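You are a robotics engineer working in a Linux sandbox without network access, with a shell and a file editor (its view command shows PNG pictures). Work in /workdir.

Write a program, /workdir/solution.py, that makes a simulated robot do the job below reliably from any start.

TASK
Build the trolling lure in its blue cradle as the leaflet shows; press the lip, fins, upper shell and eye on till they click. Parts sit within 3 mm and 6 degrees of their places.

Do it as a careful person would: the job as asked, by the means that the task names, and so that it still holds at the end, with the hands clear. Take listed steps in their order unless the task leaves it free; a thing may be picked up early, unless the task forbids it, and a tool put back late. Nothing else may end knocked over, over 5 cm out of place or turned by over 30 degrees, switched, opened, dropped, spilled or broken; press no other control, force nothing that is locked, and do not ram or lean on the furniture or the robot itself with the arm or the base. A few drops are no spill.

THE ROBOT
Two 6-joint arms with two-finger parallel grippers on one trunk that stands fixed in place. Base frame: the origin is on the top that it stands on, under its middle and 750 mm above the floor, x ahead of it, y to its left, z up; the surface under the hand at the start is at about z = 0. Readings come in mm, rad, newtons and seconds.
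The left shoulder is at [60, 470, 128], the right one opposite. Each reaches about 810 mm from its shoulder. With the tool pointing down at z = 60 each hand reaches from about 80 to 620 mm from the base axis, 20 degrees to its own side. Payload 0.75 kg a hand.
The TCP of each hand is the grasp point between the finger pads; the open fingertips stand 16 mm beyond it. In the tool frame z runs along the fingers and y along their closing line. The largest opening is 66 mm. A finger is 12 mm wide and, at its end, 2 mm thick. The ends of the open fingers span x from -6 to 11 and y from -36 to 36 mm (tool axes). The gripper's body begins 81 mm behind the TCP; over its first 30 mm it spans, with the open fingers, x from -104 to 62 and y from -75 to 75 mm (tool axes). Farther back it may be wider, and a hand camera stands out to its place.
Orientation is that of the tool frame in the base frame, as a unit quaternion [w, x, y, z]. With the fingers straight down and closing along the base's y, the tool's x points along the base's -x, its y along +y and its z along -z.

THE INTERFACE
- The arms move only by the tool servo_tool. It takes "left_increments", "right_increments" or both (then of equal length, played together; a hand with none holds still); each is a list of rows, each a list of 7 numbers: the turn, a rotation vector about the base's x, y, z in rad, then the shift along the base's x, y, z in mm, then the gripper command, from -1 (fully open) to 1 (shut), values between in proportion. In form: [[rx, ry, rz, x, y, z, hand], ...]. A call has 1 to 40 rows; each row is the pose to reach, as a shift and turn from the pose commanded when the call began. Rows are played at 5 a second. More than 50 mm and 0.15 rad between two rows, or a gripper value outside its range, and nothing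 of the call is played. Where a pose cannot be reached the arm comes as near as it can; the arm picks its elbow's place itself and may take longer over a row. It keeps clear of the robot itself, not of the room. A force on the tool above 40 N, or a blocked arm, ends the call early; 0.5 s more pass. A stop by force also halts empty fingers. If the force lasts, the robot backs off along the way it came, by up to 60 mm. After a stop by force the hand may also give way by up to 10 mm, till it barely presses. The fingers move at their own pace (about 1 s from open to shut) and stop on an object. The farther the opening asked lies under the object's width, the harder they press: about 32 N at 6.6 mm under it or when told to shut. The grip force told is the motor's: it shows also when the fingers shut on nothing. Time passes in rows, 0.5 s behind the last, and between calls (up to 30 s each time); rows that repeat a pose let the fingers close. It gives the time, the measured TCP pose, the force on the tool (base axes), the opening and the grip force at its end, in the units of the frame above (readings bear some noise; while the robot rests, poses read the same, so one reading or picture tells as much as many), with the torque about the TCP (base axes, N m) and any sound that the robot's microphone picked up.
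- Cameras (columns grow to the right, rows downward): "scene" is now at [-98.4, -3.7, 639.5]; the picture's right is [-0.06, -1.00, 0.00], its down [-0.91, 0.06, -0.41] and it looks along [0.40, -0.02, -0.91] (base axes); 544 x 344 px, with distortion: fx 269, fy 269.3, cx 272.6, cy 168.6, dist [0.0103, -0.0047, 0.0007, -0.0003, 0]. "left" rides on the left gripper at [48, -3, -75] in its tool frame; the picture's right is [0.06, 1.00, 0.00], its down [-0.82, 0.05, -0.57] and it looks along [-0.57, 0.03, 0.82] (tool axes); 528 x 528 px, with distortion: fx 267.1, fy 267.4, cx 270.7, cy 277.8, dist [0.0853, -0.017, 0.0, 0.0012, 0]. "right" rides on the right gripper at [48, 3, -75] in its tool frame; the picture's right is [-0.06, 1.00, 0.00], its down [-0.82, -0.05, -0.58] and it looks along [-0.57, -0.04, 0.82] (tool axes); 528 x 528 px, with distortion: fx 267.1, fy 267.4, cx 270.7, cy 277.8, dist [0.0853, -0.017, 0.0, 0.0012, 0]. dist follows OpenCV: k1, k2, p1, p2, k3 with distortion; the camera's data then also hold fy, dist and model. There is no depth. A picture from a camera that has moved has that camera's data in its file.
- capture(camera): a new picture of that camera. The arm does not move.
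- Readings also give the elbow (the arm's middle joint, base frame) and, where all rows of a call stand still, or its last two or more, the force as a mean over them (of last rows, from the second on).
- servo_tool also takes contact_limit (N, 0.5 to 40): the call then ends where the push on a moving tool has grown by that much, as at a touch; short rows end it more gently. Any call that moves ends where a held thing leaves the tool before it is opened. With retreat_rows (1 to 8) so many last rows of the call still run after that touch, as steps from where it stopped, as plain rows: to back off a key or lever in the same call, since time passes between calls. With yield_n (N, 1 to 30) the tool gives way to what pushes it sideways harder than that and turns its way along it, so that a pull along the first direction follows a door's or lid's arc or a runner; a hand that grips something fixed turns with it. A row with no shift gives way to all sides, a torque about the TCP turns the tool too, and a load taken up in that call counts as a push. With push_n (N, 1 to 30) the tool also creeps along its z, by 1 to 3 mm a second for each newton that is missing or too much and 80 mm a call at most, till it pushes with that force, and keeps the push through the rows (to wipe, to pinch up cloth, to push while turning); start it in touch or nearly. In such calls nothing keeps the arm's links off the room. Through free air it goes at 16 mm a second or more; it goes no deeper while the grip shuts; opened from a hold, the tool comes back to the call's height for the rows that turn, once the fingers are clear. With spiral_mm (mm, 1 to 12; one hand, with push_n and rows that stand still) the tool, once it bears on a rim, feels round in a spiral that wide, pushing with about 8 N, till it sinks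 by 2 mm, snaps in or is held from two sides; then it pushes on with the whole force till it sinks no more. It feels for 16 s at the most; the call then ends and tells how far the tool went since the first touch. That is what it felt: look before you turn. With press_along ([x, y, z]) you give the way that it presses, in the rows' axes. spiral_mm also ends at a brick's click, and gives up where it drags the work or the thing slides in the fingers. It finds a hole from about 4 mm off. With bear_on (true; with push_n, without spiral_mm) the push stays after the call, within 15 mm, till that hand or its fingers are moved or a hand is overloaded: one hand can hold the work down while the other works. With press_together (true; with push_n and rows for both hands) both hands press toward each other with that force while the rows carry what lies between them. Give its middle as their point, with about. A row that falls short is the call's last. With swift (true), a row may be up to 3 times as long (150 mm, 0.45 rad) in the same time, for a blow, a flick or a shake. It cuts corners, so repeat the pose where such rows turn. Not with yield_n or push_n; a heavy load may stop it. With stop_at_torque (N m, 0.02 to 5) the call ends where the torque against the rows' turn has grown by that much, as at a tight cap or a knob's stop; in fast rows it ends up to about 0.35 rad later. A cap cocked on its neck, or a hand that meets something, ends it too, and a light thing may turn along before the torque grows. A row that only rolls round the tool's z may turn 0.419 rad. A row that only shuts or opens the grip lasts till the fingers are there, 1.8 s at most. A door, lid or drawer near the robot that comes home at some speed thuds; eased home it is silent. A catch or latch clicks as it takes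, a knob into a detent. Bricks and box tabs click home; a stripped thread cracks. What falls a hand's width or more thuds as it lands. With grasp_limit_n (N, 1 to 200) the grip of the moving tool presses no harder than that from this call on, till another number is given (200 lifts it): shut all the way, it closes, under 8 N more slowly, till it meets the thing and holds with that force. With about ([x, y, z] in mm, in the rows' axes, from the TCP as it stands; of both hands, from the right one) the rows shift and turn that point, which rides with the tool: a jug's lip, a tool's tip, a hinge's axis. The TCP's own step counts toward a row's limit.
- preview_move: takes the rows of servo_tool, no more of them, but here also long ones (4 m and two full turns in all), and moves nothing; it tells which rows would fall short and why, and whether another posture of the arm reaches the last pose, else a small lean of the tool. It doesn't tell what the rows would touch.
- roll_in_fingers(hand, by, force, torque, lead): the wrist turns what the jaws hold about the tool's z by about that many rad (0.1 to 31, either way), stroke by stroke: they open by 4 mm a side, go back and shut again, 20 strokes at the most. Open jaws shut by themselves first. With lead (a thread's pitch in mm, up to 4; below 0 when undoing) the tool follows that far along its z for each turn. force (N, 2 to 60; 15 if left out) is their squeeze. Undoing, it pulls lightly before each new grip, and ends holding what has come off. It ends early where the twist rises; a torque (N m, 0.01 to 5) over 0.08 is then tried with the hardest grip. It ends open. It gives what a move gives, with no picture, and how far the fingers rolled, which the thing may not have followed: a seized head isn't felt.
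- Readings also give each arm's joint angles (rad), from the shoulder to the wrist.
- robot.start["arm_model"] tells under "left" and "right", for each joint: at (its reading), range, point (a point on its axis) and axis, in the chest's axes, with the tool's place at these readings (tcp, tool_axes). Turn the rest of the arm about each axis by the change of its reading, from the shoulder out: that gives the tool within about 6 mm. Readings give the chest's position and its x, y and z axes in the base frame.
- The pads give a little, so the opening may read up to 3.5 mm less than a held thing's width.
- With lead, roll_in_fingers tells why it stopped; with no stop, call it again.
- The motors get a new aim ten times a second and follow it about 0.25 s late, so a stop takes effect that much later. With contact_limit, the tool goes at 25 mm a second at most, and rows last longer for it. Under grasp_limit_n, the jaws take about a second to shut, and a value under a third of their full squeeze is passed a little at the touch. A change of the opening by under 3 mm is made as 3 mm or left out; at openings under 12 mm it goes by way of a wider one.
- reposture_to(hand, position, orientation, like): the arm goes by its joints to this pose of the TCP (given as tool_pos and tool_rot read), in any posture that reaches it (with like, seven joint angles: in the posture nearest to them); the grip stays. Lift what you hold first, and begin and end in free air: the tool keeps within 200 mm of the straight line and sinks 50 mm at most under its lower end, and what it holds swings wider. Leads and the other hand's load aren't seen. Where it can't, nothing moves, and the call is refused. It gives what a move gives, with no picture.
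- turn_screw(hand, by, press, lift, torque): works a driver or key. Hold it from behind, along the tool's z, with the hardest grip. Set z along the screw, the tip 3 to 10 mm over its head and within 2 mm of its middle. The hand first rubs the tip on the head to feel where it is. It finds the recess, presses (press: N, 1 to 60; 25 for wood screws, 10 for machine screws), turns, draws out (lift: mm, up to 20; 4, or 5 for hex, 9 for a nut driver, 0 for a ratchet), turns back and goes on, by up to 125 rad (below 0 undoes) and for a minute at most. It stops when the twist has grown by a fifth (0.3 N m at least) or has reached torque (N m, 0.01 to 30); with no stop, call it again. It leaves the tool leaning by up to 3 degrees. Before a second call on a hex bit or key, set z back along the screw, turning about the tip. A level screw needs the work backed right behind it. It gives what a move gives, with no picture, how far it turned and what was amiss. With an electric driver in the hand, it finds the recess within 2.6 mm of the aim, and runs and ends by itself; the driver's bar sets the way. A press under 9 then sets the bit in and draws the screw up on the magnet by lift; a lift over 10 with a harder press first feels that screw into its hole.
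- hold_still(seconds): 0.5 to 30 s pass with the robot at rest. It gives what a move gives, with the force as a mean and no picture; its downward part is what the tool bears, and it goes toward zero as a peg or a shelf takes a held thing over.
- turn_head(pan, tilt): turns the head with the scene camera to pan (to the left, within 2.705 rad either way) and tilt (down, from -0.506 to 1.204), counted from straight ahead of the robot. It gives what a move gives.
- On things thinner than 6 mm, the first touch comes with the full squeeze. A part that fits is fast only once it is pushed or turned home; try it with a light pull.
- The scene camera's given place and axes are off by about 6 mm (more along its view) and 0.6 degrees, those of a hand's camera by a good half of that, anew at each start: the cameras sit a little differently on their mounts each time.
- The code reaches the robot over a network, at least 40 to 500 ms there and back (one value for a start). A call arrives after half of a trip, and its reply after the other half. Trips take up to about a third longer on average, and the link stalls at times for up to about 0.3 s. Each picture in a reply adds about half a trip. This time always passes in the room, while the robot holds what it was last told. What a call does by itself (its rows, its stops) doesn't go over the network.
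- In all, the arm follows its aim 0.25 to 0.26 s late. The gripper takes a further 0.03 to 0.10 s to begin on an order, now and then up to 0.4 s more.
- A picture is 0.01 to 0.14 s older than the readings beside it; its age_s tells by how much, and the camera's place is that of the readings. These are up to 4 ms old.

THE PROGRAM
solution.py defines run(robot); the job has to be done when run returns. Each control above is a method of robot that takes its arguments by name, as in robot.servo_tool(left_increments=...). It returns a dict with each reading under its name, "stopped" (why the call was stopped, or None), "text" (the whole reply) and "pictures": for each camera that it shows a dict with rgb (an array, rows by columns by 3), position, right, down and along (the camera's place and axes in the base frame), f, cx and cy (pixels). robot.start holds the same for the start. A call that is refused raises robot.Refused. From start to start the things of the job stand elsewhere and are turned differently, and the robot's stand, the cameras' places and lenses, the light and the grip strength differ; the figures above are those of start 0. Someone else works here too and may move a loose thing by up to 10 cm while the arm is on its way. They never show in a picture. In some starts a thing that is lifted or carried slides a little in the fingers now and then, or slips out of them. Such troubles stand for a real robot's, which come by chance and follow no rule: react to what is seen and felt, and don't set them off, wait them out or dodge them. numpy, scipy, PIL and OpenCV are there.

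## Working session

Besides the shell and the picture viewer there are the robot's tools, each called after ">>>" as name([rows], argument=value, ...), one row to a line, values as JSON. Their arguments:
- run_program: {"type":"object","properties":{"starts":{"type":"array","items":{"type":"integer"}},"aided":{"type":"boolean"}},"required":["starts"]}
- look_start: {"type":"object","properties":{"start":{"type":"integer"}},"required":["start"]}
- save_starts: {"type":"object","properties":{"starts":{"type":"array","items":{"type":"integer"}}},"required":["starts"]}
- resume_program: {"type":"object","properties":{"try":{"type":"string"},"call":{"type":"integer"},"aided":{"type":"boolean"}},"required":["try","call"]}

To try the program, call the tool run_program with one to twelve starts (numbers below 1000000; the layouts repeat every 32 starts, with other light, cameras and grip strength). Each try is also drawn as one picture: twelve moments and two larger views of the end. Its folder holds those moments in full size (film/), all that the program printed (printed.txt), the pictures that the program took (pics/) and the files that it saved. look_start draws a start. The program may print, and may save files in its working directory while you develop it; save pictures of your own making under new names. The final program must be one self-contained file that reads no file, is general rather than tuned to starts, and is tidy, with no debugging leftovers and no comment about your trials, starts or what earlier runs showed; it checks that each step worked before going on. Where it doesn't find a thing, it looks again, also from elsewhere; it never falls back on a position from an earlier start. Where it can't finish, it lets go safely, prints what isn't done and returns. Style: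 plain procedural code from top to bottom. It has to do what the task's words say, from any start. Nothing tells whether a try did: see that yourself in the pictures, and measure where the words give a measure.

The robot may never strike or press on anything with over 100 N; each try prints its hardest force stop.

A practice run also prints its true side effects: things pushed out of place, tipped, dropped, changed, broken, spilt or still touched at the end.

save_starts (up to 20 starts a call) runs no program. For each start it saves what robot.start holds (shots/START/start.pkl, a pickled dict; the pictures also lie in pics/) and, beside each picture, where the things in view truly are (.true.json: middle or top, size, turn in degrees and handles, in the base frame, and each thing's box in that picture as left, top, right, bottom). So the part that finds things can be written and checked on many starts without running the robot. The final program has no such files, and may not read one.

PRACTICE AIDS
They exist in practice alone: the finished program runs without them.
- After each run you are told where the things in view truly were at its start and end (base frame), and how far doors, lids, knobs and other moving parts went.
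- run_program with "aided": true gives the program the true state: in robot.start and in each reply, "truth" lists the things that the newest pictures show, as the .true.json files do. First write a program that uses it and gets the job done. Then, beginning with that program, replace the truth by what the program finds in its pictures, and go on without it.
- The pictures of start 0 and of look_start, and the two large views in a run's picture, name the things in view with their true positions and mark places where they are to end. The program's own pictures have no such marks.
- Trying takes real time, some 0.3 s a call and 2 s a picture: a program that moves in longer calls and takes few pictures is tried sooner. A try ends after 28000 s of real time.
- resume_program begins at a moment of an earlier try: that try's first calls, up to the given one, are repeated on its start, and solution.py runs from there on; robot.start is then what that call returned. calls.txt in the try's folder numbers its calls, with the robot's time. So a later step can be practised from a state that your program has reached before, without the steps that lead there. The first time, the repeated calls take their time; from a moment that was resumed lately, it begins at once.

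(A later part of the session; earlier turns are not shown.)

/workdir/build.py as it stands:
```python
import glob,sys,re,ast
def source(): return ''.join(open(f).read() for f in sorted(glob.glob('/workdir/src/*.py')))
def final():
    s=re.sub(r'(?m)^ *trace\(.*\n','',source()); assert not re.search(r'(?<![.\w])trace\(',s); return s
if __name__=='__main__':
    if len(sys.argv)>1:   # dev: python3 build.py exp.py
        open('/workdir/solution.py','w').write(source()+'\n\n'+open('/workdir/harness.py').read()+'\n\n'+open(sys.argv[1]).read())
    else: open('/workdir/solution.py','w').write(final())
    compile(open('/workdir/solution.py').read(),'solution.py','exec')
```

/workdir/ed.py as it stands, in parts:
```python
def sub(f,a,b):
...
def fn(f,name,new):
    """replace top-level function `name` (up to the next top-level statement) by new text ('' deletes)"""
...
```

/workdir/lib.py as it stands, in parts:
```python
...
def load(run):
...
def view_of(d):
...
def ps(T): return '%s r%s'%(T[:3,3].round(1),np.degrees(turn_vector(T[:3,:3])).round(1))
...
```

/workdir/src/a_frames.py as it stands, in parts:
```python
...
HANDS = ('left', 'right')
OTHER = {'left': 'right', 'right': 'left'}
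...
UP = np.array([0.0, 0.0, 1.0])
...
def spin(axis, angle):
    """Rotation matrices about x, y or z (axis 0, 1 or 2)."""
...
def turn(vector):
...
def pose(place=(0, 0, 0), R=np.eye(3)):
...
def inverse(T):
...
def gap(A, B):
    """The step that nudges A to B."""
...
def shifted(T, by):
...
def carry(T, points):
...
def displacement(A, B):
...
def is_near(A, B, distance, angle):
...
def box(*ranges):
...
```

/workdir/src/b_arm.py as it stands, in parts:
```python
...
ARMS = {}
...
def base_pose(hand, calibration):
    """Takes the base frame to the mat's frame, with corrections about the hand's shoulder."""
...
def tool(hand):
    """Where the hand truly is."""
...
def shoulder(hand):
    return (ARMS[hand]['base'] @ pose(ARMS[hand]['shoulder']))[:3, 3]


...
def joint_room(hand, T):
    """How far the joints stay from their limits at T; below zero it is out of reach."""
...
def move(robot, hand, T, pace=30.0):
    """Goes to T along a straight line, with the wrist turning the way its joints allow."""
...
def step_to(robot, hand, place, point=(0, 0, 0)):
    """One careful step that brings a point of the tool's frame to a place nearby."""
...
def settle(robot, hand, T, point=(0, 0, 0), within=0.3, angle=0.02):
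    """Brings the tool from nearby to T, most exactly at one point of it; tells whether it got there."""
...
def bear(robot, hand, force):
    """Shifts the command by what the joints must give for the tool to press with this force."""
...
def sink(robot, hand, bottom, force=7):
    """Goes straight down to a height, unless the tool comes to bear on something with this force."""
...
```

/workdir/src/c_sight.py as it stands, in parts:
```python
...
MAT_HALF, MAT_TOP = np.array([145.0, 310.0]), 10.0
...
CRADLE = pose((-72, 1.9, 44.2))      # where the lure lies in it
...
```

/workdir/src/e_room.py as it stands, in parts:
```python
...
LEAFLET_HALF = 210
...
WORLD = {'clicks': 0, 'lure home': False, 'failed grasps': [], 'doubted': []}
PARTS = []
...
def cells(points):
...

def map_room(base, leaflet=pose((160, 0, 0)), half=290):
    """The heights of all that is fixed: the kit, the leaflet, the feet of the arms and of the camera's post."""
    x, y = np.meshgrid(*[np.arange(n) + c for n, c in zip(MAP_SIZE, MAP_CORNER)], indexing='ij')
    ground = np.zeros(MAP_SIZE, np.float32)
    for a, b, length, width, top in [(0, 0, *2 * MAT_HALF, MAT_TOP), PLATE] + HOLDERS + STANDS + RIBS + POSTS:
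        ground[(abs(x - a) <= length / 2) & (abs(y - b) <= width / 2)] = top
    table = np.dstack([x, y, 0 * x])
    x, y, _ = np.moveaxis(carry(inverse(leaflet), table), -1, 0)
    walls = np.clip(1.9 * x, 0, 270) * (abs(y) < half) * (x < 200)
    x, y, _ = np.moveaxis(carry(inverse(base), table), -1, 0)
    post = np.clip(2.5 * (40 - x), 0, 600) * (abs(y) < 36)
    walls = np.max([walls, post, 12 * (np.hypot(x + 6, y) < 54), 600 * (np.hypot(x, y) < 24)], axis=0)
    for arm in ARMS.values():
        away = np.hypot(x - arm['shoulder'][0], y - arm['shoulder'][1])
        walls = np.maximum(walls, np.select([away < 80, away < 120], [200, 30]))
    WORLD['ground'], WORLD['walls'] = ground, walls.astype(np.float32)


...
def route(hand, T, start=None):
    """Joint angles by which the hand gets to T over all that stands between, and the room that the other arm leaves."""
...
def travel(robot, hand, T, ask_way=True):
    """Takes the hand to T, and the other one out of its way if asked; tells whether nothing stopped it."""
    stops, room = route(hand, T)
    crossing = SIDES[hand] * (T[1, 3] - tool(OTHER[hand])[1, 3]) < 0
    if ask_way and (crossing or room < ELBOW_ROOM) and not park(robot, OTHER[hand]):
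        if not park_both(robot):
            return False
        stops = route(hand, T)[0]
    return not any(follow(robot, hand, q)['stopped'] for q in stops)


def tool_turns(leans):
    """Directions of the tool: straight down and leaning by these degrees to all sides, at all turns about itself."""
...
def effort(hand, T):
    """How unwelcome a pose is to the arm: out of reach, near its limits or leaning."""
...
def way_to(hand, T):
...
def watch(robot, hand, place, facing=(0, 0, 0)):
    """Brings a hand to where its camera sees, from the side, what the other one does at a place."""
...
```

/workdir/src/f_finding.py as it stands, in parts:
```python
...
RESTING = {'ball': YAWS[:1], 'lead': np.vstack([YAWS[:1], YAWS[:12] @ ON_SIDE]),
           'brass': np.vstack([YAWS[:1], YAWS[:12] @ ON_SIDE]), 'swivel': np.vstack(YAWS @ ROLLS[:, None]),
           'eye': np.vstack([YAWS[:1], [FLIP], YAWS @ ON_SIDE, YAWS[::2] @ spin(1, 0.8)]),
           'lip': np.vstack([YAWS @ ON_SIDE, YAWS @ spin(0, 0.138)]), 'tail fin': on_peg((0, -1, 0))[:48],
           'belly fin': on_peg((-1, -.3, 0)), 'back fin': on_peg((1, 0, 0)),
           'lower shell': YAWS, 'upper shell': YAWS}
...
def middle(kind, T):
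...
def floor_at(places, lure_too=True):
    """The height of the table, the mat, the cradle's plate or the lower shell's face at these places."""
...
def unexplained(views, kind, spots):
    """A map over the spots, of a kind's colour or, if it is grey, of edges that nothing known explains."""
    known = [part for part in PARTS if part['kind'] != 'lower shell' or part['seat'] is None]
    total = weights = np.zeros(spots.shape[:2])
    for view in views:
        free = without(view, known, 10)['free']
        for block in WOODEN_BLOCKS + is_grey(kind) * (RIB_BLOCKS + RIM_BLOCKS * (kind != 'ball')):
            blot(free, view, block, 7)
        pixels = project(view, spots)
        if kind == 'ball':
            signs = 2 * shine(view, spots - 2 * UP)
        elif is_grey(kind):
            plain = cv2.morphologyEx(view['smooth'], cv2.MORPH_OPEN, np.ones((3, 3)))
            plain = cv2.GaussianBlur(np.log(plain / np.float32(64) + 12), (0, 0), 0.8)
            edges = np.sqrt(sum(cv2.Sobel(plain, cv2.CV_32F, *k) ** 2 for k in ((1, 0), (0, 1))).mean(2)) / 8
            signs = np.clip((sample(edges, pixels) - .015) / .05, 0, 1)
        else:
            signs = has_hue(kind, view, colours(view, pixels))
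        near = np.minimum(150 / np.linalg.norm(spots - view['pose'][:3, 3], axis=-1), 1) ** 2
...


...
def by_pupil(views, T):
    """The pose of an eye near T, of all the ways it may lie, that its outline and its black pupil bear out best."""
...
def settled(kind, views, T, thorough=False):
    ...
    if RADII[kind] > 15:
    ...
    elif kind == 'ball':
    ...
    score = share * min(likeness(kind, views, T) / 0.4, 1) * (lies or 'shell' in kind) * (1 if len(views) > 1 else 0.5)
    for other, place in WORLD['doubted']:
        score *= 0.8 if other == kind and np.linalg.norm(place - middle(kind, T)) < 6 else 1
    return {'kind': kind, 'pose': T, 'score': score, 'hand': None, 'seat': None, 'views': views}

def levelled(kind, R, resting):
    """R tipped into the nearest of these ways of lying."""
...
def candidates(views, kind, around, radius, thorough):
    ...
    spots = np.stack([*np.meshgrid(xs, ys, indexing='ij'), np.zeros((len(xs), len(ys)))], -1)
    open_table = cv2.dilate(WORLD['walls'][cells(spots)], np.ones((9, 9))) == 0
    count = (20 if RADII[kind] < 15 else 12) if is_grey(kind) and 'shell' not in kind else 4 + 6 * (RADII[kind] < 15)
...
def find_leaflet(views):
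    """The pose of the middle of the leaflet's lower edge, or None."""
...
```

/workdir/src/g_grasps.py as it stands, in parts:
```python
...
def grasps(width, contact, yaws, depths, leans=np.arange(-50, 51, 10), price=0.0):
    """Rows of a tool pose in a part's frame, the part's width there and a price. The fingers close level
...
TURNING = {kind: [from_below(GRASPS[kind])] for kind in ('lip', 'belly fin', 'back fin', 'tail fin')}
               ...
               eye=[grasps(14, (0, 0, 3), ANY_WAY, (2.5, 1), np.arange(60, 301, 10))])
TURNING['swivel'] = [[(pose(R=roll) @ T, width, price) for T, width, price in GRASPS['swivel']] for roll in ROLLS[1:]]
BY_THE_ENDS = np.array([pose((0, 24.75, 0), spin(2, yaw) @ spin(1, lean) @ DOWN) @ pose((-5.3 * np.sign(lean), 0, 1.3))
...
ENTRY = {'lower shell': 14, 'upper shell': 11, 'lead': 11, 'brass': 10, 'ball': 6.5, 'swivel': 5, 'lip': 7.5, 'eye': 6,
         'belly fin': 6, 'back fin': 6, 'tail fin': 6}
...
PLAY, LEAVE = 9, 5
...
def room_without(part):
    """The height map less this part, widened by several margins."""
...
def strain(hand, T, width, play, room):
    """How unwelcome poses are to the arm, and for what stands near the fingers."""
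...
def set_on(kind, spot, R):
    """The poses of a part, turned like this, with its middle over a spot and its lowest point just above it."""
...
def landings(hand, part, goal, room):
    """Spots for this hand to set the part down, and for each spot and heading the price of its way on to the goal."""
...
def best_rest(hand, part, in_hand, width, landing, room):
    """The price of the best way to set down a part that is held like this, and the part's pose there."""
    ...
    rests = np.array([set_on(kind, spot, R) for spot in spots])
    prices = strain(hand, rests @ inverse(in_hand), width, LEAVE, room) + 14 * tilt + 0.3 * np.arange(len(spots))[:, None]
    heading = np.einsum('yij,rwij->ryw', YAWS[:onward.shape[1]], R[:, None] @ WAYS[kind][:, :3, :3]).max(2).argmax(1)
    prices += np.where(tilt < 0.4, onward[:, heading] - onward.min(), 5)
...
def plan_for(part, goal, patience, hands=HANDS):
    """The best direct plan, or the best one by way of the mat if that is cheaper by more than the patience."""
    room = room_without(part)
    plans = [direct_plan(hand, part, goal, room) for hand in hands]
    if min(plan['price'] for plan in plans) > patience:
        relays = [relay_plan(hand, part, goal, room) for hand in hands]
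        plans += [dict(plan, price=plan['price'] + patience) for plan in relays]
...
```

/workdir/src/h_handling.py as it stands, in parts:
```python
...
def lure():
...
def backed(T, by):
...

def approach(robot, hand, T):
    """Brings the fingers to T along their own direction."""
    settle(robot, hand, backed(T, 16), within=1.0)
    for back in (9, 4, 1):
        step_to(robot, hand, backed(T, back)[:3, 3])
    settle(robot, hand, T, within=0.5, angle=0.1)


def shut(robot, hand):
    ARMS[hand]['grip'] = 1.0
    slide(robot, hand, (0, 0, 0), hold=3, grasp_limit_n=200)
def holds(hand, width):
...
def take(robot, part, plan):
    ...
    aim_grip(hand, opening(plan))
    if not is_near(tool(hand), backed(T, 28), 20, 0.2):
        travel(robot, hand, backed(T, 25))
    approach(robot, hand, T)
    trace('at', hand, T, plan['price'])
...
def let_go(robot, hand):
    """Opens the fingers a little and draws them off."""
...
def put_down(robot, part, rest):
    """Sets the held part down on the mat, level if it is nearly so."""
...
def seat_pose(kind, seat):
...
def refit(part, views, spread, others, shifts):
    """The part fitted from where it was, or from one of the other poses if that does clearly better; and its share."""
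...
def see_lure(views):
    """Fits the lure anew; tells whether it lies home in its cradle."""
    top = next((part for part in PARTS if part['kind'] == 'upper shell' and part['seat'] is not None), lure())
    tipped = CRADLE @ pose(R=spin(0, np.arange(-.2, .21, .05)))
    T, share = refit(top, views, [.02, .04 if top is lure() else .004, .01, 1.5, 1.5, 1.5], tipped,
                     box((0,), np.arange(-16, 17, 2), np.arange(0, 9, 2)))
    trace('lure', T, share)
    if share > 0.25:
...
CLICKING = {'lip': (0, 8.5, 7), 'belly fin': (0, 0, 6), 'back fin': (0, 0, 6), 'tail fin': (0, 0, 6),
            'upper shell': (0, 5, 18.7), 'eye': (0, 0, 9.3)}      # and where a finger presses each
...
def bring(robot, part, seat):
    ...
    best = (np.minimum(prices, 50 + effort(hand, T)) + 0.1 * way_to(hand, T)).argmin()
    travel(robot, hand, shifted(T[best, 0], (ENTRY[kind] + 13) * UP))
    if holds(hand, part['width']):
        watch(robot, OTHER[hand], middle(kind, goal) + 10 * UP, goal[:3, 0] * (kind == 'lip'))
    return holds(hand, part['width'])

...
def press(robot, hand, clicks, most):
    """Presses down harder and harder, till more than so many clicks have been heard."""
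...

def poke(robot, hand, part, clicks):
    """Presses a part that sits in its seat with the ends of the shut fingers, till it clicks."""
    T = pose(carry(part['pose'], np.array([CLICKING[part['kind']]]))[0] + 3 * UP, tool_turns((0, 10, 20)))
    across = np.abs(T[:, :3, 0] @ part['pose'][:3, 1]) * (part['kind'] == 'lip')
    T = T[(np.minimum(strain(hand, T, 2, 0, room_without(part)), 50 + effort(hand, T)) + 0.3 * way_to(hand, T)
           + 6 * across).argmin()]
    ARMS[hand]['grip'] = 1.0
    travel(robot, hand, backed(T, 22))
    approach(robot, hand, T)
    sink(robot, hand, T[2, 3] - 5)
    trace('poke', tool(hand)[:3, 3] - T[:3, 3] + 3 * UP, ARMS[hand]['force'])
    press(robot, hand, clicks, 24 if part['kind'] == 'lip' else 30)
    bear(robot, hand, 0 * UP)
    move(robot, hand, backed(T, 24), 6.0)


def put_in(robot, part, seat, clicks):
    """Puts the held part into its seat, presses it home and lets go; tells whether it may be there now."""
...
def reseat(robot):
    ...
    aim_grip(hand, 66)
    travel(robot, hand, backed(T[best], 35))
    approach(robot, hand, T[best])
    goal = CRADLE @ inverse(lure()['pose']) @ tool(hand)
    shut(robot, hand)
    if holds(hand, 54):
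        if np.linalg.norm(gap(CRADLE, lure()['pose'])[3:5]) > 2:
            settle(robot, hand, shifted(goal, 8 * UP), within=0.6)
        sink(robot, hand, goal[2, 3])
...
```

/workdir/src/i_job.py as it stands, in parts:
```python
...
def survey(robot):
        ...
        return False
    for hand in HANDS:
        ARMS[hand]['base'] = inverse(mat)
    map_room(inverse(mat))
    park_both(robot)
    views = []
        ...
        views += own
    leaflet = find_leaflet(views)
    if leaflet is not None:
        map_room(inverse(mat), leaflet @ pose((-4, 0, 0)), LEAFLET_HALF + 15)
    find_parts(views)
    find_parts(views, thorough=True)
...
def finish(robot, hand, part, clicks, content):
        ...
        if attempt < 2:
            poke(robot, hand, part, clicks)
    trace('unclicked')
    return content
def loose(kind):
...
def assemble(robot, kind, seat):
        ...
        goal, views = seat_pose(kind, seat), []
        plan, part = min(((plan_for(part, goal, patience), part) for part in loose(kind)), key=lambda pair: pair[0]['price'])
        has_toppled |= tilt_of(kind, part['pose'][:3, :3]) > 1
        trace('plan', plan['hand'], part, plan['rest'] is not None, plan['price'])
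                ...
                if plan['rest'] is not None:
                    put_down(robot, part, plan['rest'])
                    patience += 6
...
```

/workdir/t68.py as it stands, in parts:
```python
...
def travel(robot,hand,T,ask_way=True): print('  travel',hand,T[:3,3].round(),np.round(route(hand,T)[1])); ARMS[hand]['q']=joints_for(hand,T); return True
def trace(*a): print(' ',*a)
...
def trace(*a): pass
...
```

View /workdir/v/b.png

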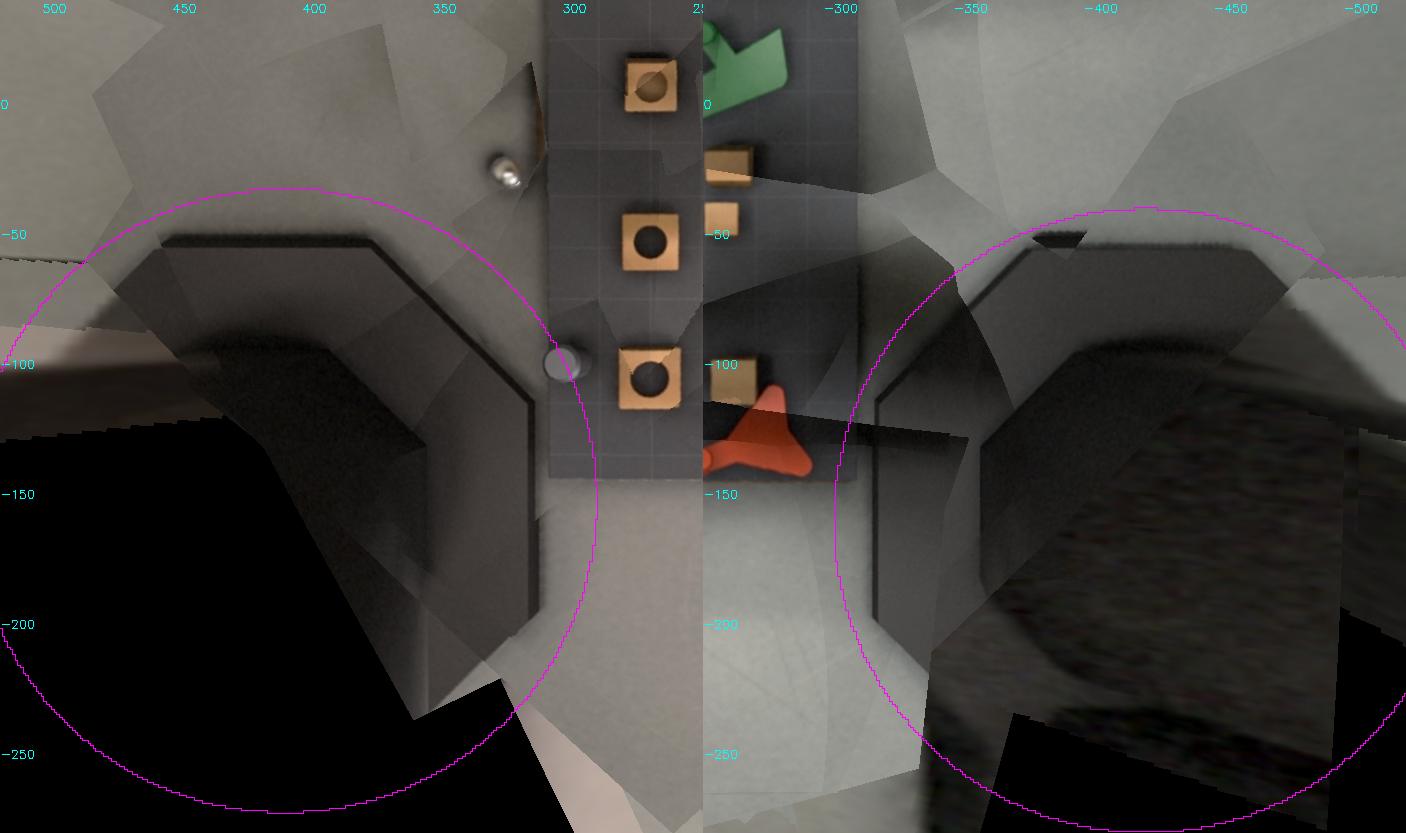

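```bash
cd /workdir && cat > e1.py <<'E'
exec(open('ed.py').read())
sub('f',"YAWS[::2] @ spin(1, 0.8)])","YAWS[::2] @ spin(1, 0.88)])")
sub('f',"""    if kind == 'ball':
        return T
    homes =""","""    if kind == 'ball':
        return T
    T = by_pupil(views, T) if kind == 'eye' else T
    homes =""")
sub('f',"open_table = cv2.dilate(WORLD['walls'][cells(spots)], np.ones((9, 9))) == 0","open_table = cv2.erode(WORLD['walls'][cells(spots)], np.ones((7, 7))) == 0")
sub('f',"""    for other, place in WORLD['doubted']:
""","""    for other, place in WORLD['doubted'] if 'fin' not in kind else []:
""")
sub('b',"""    return (ARMS[hand]['base'] @ pose(ARMS[hand]['shoulder']))[:3, 3]""","""    return (base_pose(hand, ARMS[hand]['calibration']) @ pose(ARMS[hand]['shoulder']))[:3, 3]""")
sub('e',"def map_room(base, leaflet=pose((160, 0, 0)), half=290):","def map_room(leaflet=None):")
sub('e',"""    table = np.dstack([x, y, 0 * x])
    x, y, _ = np.moveaxis(carry(inverse(leaflet), table), -1, 0)
    walls = np.clip(1.9 * x, 0, 270) * (abs(y) < half) * (x < 200)
    x, y, _ = np.moveaxis(carry(inverse(base), table), -1, 0)
""","""    table = np.dstack([x, y, 0 * x])
    leaflet, half = (pose((164, 0, 0)), 290) if leaflet is None else (leaflet, LEAFLET_HALF + 15)
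    x, y, _ = np.moveaxis(carry(inverse(leaflet), table), -1, 0)
    walls = np.clip(1.9 * (x + 4), 0, 270) * (abs(y) < half) * (x < 200)
    drift = np.mean([carry(inverse(arm['base']), shoulder(hand)[None]) - arm['shoulder'] for hand, arm in ARMS.items()], axis=0)
    x, y, _ = np.moveaxis(carry(inverse(ARMS['left']['base']), table) - drift, -1, 0)
""")
sub('e',"""    for arm in ARMS.values():
        away = np.hypot(x - arm['shoulder'][0], y - arm['shoulder'][1])
        walls = np.maximum(walls, np.select([away < 80, away < 120], [200, 30]))""","""    for hand in HANDS:
        away = np.linalg.norm((table - shoulder(hand))[..., :2], axis=-1)
        walls = np.maximum(walls, np.select([away < 80, away < 110], [200, 25]))""")
sub('i',"    map_room(inverse(mat))\n","    map_room()\n")
sub('i',"""    leaflet = find_leaflet(views)
    if leaflet is not None:
        map_room(inverse(mat), leaflet @ pose((-4, 0, 0)), LEAFLET_HALF + 15)
""","""    map_room(find_leaflet(views))
""")
sub('e',"""    stops, room = route(hand, T)
    crossing""","""    if joint_room(hand, T) < -0.05:
        trace('unreachable', hand, T)
        return False
    stops, room = route(hand, T)
    crossing""")
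fn('h','poke','''def poke(robot, hand, part, clicks):
    """Presses a part that sits in its seat with the ends of the shut fingers, till it clicks; this hand's if it can."""
    T = pose(carry(part['pose'], np.array([CLICKING[part['kind']]]))[0] + 3 * UP, tool_turns((0, 10, 20, 30)))
    across, room = np.abs(T[:, :3, 0] @ part['pose'][:3, 1]) * (part['kind'] == 'lip'), room_without(part)
    prices = np.array([np.minimum(strain(side, T, 2, 0, room), 50 + effort(side, backed(T, 22))) + 0.3 * way_to(side, T)
                       + 6 * across + 10 * (1 + T[:, 2, 2]) + 4 * (side != hand) for side in HANDS])
    hand, T = HANDS[prices.min(1).argmin()], T[prices.min(0).argmin()]
    ARMS[hand]['grip'] = 1.0
    if travel(robot, hand, backed(T, 22)):
        if approach(robot, hand, T):
            sink(robot, hand, T[2, 3] - 5)
            trace('poke', tool(hand)[:3, 3] - T[:3, 3] + 3 * UP, ARMS[hand]['force'])
            press(robot, hand, clicks, 24 if part['kind'] == 'lip' else 30)
        bear(robot, hand, 0 * UP)
        move(robot, hand, backed(T, 24), 6.0)
    return hand
''')
fn('h','approach','''def approach(robot, hand, T):
    """Brings the fingers to T along their own direction; tells whether they are there."""
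    if not is_near(tool(hand), backed(T, 25), 25, 0.3):
        return False
    settle(robot, hand, backed(T, 16), within=1.0)
    for back in (9, 4, 1):
        step_to(robot, hand, backed(T, back)[:3, 3])
    settle(robot, hand, T, within=0.5, angle=0.1)
    return is_near(tool(hand), T, 4, 0.15)
''')
sub('h',"""    approach(robot, hand, T)
    trace('at', hand, T, plan['price'])
    if is_near(tool(hand), T, 4, 0.15):
""","""    if approach(robot, hand, T):
        trace('at', hand, T, plan['price'])
""")
sub('i',"            poke(robot, hand, part, clicks)\n","            hand = poke(robot, hand, part, clicks)\n")
sub('h',"""    approach(robot, hand, T[best])
    goal = CRADLE @ inverse(lure()['pose']) @ tool(hand)
    shut(robot, hand)
    if holds(hand, 54):
        if np.linalg.norm(gap(CRADLE, lure()['pose'])[3:5]) > 2:
""","""    if approach(robot, hand, T[best]):
        shut(robot, hand)
    if holds(hand, 54):
        goal, off = CRADLE @ inverse(lure()['pose']) @ T[best], np.abs(gap(CRADLE, lure()['pose']))
        if np.hypot(*off[3:5]) > 2 or off[1] > 0.05:
""")
sub('h',"travel(robot, hand, backed(T[best], 35))","travel(robot, hand, backed(T[best], 32))")
sub('h',"""    tipped = CRADLE @ pose(R=spin(0, np.arange(-.2, .21, .05)))
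    T, share = refit(top, views, [.02, .04 if top is lure() else .004, .01, 1.5, 1.5, 1.5], tipped,
                     box((0,), np.arange(-16, 17, 2), np.arange(0, 9, 2)))
""","""    spread = np.array([.02, .04 if top is lure() else .004, .01, 1.5, 1.5, 1.5])
    T, share = refit(top, views, spread, CRADLE @ pose(R=spin(0, np.arange(-.2, .21, .05))),
                     box((0,), np.arange(-16, 17, 2), np.arange(0, 9, 2)))
    if share < 0.55:
        upset = CRADLE @ pose(R=turn(box((-.08, 0, .08), np.arange(-.5, .51, .125), 0)))
        wide = refit(top, views, 4 * spread, upset, box(np.arange(-12, 13, 3), np.arange(-24, 25, 3), (0, 3, 6)))
        T, share = wide if wide[1] > share + 0.15 else (T, share)
""")
sub('i',"""        plan, part = min(((plan_for(part, goal, patience), part) for part in loose(kind)), key=lambda pair: pair[0]['price'])
""","""        in_the_way = [part for part in loose(kind) if floor_at(part['pose'][:3, 3]) == CRADLE[2, 3]]
        plan, part = min(((plan_for(part, goal, patience), part) for part in in_the_way or loose(kind)),
                         key=lambda pair: pair[0]['price'])
""")
sub('g',"""TURNING['swivel'] =""","""for fin in ('belly fin', 'back fin', 'tail fin'):
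    TURNING[fin] += [[(T @ pose((aside, 0, 0)), width, price + 2) for aside in (-2.5, 2.5)
                      for T, width, price in grasps(9, (0, 0, 4), range(0, 360, 30), (1.2,), (0,))]]
TURNING['swivel'] =""")
sub('g',"""    prices = strain(hand, rests @ inverse(in_hand), width, LEAVE, room) + 14 * tilt + 0.3 * np.arange(len(spots))[:, None]
""","""    cramped = np.arange(len(spots))[:, None] * 0.3 + (np.arange(len(spots))[:, None] > 2) * (1 + 10 * tilt)
    prices = strain(hand, rests @ inverse(in_hand), width, LEAVE, room) + 14 * tilt + cramped
""")
E
python3 e1.py; python3 build.py; sed -n 189,217p src/c_sight.py
```

```text
def look(robot, hand):
    """A picture of the hand's camera with its true pose. Each one improves the arm's calibration."""
    arm = ARMS[hand]
    picture, q = robot.capture(camera=hand)['pictures'][hand], arm['q']
    expected = lens_pose(hand, q, arm['calibration'])
    view = make_view(picture, expected)
    view['hand'], view['tool'] = hand, inverse(nudged(arm['mount'], arm['calibration'][15:21]))
    mask_fingers(view, arm['width'])
    for block in hand_blocks(ARMS[OTHER[hand]]['width']):
        blot(view['free'], view, carry(tool(OTHER[hand]), block), 5)
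    free, view = view['free'], without(view, PARTS, 7)
    J = slopes(lambda c: gap(expected, lens_pose(hand, q, c)), arm['calibration'], CALIBRATION_SPREAD / 100)[1]
    doubt = J @ arm['doubt'] @ J.T + np.diag(POSE_NOISE ** 2)
    edges = KIT_POINTS, np.cross(UP, KIT_OUTWARD), KIT_OUTWARD, KIT_BRIGHT
    blur = np.sqrt(np.trace(doubt[:3, :3]) + np.trace(doubt[3:, 3:]) / expected[2, 3] ** 2) * view['focal'][0]
    fits = []
    for start in [expected] + (list(rough_camera_poses(view)) if blur > 6 else []):
        view['pose'] = start
        reaches = (12, 8, 5, 3, 2) if blur > 3 else (4, 3, 2)
        fits.append((*fit_camera(view, edges, expected, doubt, reaches), view['pose']))
    certainty, agree, view['share'], view['pose'] = max(fits, key=lambda fit: fit[1])
    if blur > 3 and (agree < 50 or view['share'] < 0.45):
        view['pose'] = expected
    elif agree > 15:
        arm['sightings'].append((q, view['pose'], loosened(certainty)))
        calibrate(hand)
    return dict(view, free=free)
```

```bash
cd /workdir && cat > e1.py <<'E'
exec(open('ed.py').read())
sub('h',"wide if wide[1] > share + 0.15 else","wide if wide[1] > max(share + 0.15, 0.45) else")
fn('h','put_down','''def put_down(robot, part, goal, rest=None):
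    """Sets the held part down on the mat, level if it is nearly so; as planned if the hand gets there."""
    hand, kind = part['hand'], part['kind']
    for _ in range(4):
        if rest is None:
            room = room_without(part)
            rest = best_rest(hand, part, part['in hand'], part['width'], landings(hand, part, goal, room), room)[1]
        R = levelled(kind, rest[:3, :3], RESTING[kind])
        if np.trace(R.T @ rest[:3, :3]) > 2.96:
            rest = set_on(kind, np.array([*middle(kind, rest)[:2], MAT_TOP]), R)
        T, rest = rest @ inverse(part['in hand']), None
        there = gets_to(robot, hand, shifted(T, 22 * UP))
        if not holds(hand, part['width']):
            break
        if there:
            settle(robot, hand, shifted(T, 8 * UP), within=2.0, angle=0.012 if kind == 'lip' else 0.04)
            sink(robot, hand, T[2, 3] - 1.5, 4)
            break
    trace('down', displacement(T, tool(hand)), ARMS[hand]['force'])
    let_go(robot, hand)
''')
sub('h',"""        room = room_without(part)
        landing = landings(hand, part, seat_pose(kind, seat), room)
        put_down(robot, part, best_rest(hand, part, part['in hand'], part['width'], landing, room)[1])
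""","""        put_down(robot, part, seat_pose(kind, seat))
""")
sub('i',"put_down(robot, part, plan['rest'])","put_down(robot, part, goal, plan['rest'])")
sub('h',"""    travel(robot, hand, shifted(T[best, 0], (ENTRY[kind] + 13) * UP))
    if holds(hand, part['width']):
        watch(robot, OTHER[hand], middle(kind, goal) + 10 * UP, goal[:3, 0] * (kind == 'lip'))
    return holds(hand, part['width'])""","""    there = gets_to(robot, hand, shifted(T[best, 0], (ENTRY[kind] + 13) * UP)) and holds(hand, part['width'])
    if there:
        watch(robot, OTHER[hand], middle(kind, goal) + 10 * UP, goal[:3, 0] * (kind == 'lip'))
    return there""")
sub('h',"""def approach(robot, hand, T):
    \"\"\"Brings the fingers to T along their own direction; tells whether they are there.\"\"\"
    if not is_near(tool(hand), backed(T, 25), 25, 0.3):
        return False
""","""def gets_to(robot, hand, T):
    \"\"\"Takes the hand to about T, unless it is there; tells whether it is.\"\"\"
    if not is_near(tool(hand), T, 20, 0.2):
        travel(robot, hand, T)
    return is_near(tool(hand), T, 25, 0.3)


def approach(robot, hand, T):
    \"\"\"Brings the fingers to T, at last along their own direction; tells whether they are there.\"\"\"
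    if not gets_to(robot, hand, backed(T, 27)):
        return False
""")
sub('h',"""    if not is_near(tool(hand), backed(T, 28), 20, 0.2):
        travel(robot, hand, backed(T, 25))
""","")
sub('h',"""    if travel(robot, hand, backed(T, 22)):
        if approach(robot, hand, T):
            sink(robot, hand, T[2, 3] - 5)
            trace('poke', tool(hand)[:3, 3] - T[:3, 3] + 3 * UP, ARMS[hand]['force'])
            press(robot, hand, clicks, 24 if part['kind'] == 'lip' else 30)
        bear(robot, hand, 0 * UP)
        move(robot, hand, backed(T, 24), 6.0)
""","""    if travel(robot, hand, backed(T, 25)):
        if approach(robot, hand, T):
            sink(robot, hand, T[2, 3] - 5)
            trace('poke', tool(hand)[:3, 3] - T[:3, 3] + 3 * UP, ARMS[hand]['force'])
            press(robot, hand, clicks, 24 if part['kind'] == 'lip' else 30)
        bear(robot, hand, 0 * UP)
        move(robot, hand, backed(T, 24), 6.0)
""")
sub('h',"50 + effort(side, backed(T, 22)))","50 + effort(side, backed(T, 25)))")
E
python3 e1.py; python3 build.py; cat > t78.py <<'E'
exec(open('lib.py').read())
import re
def trace(*a):
    if a[0]=='lure': OUT.append('%s %.2f'%(ps(a[1]),a[2]))
for run in sys.argv[1:]:
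    L=load(run); tr=[l for l in open('runs/%s/trace.txt'%run) if ' lure ' in l and float(l.split()[-1])<.55]
    for l in tr[:9]:
        n=int(l.split()[0]); D=[d for d in L['views'] if d['n']<=n][-3:]; D=D if D[0]['n']>=n-4 and D[1]['n']<n-1 else D[1:]
        PARTS[:]=pickle.loads(pickle.dumps(D[-1]['parts'])); OUT=[]; t=time.time(); ok=see_lure([view_of(d) for d in D])
        print(run[-2:],l.strip(),'->',OUT[0],ok,'%.1f'%(time.time()-t))
E
python3 t78.py 037_start21 037_start26 037_start22 037_start17 037_start19 037_start27 037_start18
```

```text
21 810 lure [-72.5 2.2 49.1] r[-0.1 -2.9 0.1] 0.38 -> [-72.3   1.6  47.2] r[-1.6 -9.8 -0.2] 0.68 False 0.4
21 830 lure [-71.3 1.7 49.7] r[ 0.7 -6.2 0.1] 0.42 -> [-70.6   2.1  46.2] r[  0.4 -14.7   0. ] 0.83 False 0.5
21 853 lure [-70.8 2.9 49.8] r[ 1.1 -8.4 -0.1] 0.41 -> [-69.9   3.2  46.3] r[  1.1 -17.   -0.2] 0.90 False 0.4
21 866 lure [-71. 3.4 49.1] r[ 1.5 -9.6 0. ] 0.51 -> [-70.3   3.6  46.5] r[  1.1 -15.8  -0.2] 0.90 False 0.4
21 1260 lure [-72.2 1.6 44.7] r[0.3 0.2 0.1] 0.54 -> [-72.2   1.6  44.7] r[0.3 0.2 0.1] 0.53 True 0.4
26 1167 lure [-71.7 -12.3 52. ] r[-11.3 0.3 0.1] 0.08 -> [-71.7 -12.3  52. ] r[-11.3   0.3   0.1] 0.08 True 0.2
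26 1251 lure [-72.2 0.9 44.8] r[-0.3 -0.4 -0. ] 0.04 -> [-72.2   0.9  44.8] r[-0.3 -0.4 -0. ] 0.04 True 0.3
26 1337 lure [-70.7 18.7 45.5] r[-0.5 -0. -0.2] 0.19 -> [-70.5  18.7  45.7] r[-0.3 -0.  -0. ] 0.20 True 0.4
26 1344 lure [-72. 0.8 44.2] r[-0.4 -0.4 0.1] 0.07 -> [-72.    0.8  44.2] r[-0.4 -0.4  0.1] 0.07 True 0.5
26 1356 lure [-71.6 -9.9 46.4] r[-5.3 0. -0.2] 0.16 -> [-71.6  -9.9  46.4] r[-5.3  0.  -0.2] 0.16 True 0.5
26 1364 lure [-72.2 0.8 44. ] r[-0.6 -0.4 -0.1] 0.08 -> [-72.2   0.8  44. ] r[-0.6 -0.4 -0.1] 0.08 True 0.5
26 1376 lure [-71.8 0.7 45.3] r[-0.3 -0.4 -0.1] 0.07 -> [-71.8   0.7  45.3] r[-0.3 -0.4 -0.1] 0.07 True 0.4
26 1382 lure [-72.3 0.7 45.1] r[-0.5 -0.4 0. ] 0.07 -> [-64.7  17.8  45.4] r[-0.3 -0.2 -0.8] 0.60 False 0.4
26 1392 lure [-71.8 1. 45.3] r[-0.8 -0.4 -0.2] 0.09 -> [-65.   17.9  45.3] r[-0.2 -0.2 -1. ] 0.67 False 0.5
17 881 lure [-72.1 1.2 44.2] r[ 0.1 0.5 -0.5] 0.47 -> [-72.1   1.2  44.2] r[ 0.1  0.5 -0.5] 0.47 True 0.7
18 872 lure [-71.9 1.4 44.6] r[-0. 0.5 -0.5] 0.44 -> [-71.9   1.4  44.6] r[-0.   0.5 -0.4] 0.43 True 0.5
```

```bash
cd /workdir; ls; wc -l src/*.py
```

```text
EL.pkl
EL2.pkl
EL3.pkl
V.pkl
__pycache__
an1.py
an2.py
an3.py
an4.py
an5.py
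an6.py
an7.py
ba.py
ba2.py
ba3.py
ba4.py
build.py
dev.py
dome.pkl
e1.py
e2.py
e3.py
e70.py
e71.py
e72.py
e73.py
e74.py
e75.py
e76.py
e77.py
ed.py
exp.py
exp2.py
exp_res.py
fixmark.py
geo.py
grid.pkl
harness.py
hv.py
lib.py
mont.py
mosaic.py
old
p1.py
pics
plot.py
res.py
runs
shots
sm.py
solution.py
src
start0
t1.py
t10.py
t11.py
t12.py
t13.py
t14.py
t15.py
t16.py
t17.py
t18.py
t19.py
t2.py
t20.py
t21.py
t22.py
t23.py
t24.py
t25.py
t26.py
t27.py
t28.py
t29.py
t3.py
t30.py
t31.py
t32.py
t33.py
t34.py
t35.py
t36.py
t37.py
t38.py
t39.py
t4.py
t40.py
t41.py
t42.py
t5.py
t6.py
t60.py
t61.py
t62.py
t63.py
t64.py
t65.py
t66.py
t67.py
t68.py
t69.py
t7.py
t70.py
t71.py
t72.py
t73.py
t74.py
t75.py
t76.py
t77.py
t78.py
t8.py
t9.py
ta.py
tex.pkl
v
vw.py
    90 src/a_frames.py
   281 src/b_arm.py
   281 src/c_sight.py
   187 src/d_parts.py
   254 src/e_room.py
   372 src/f_finding.py
   191 src/g_grasps.py
   406 src/h_handling.py
   204 src/i_job.py
  2266 total
```

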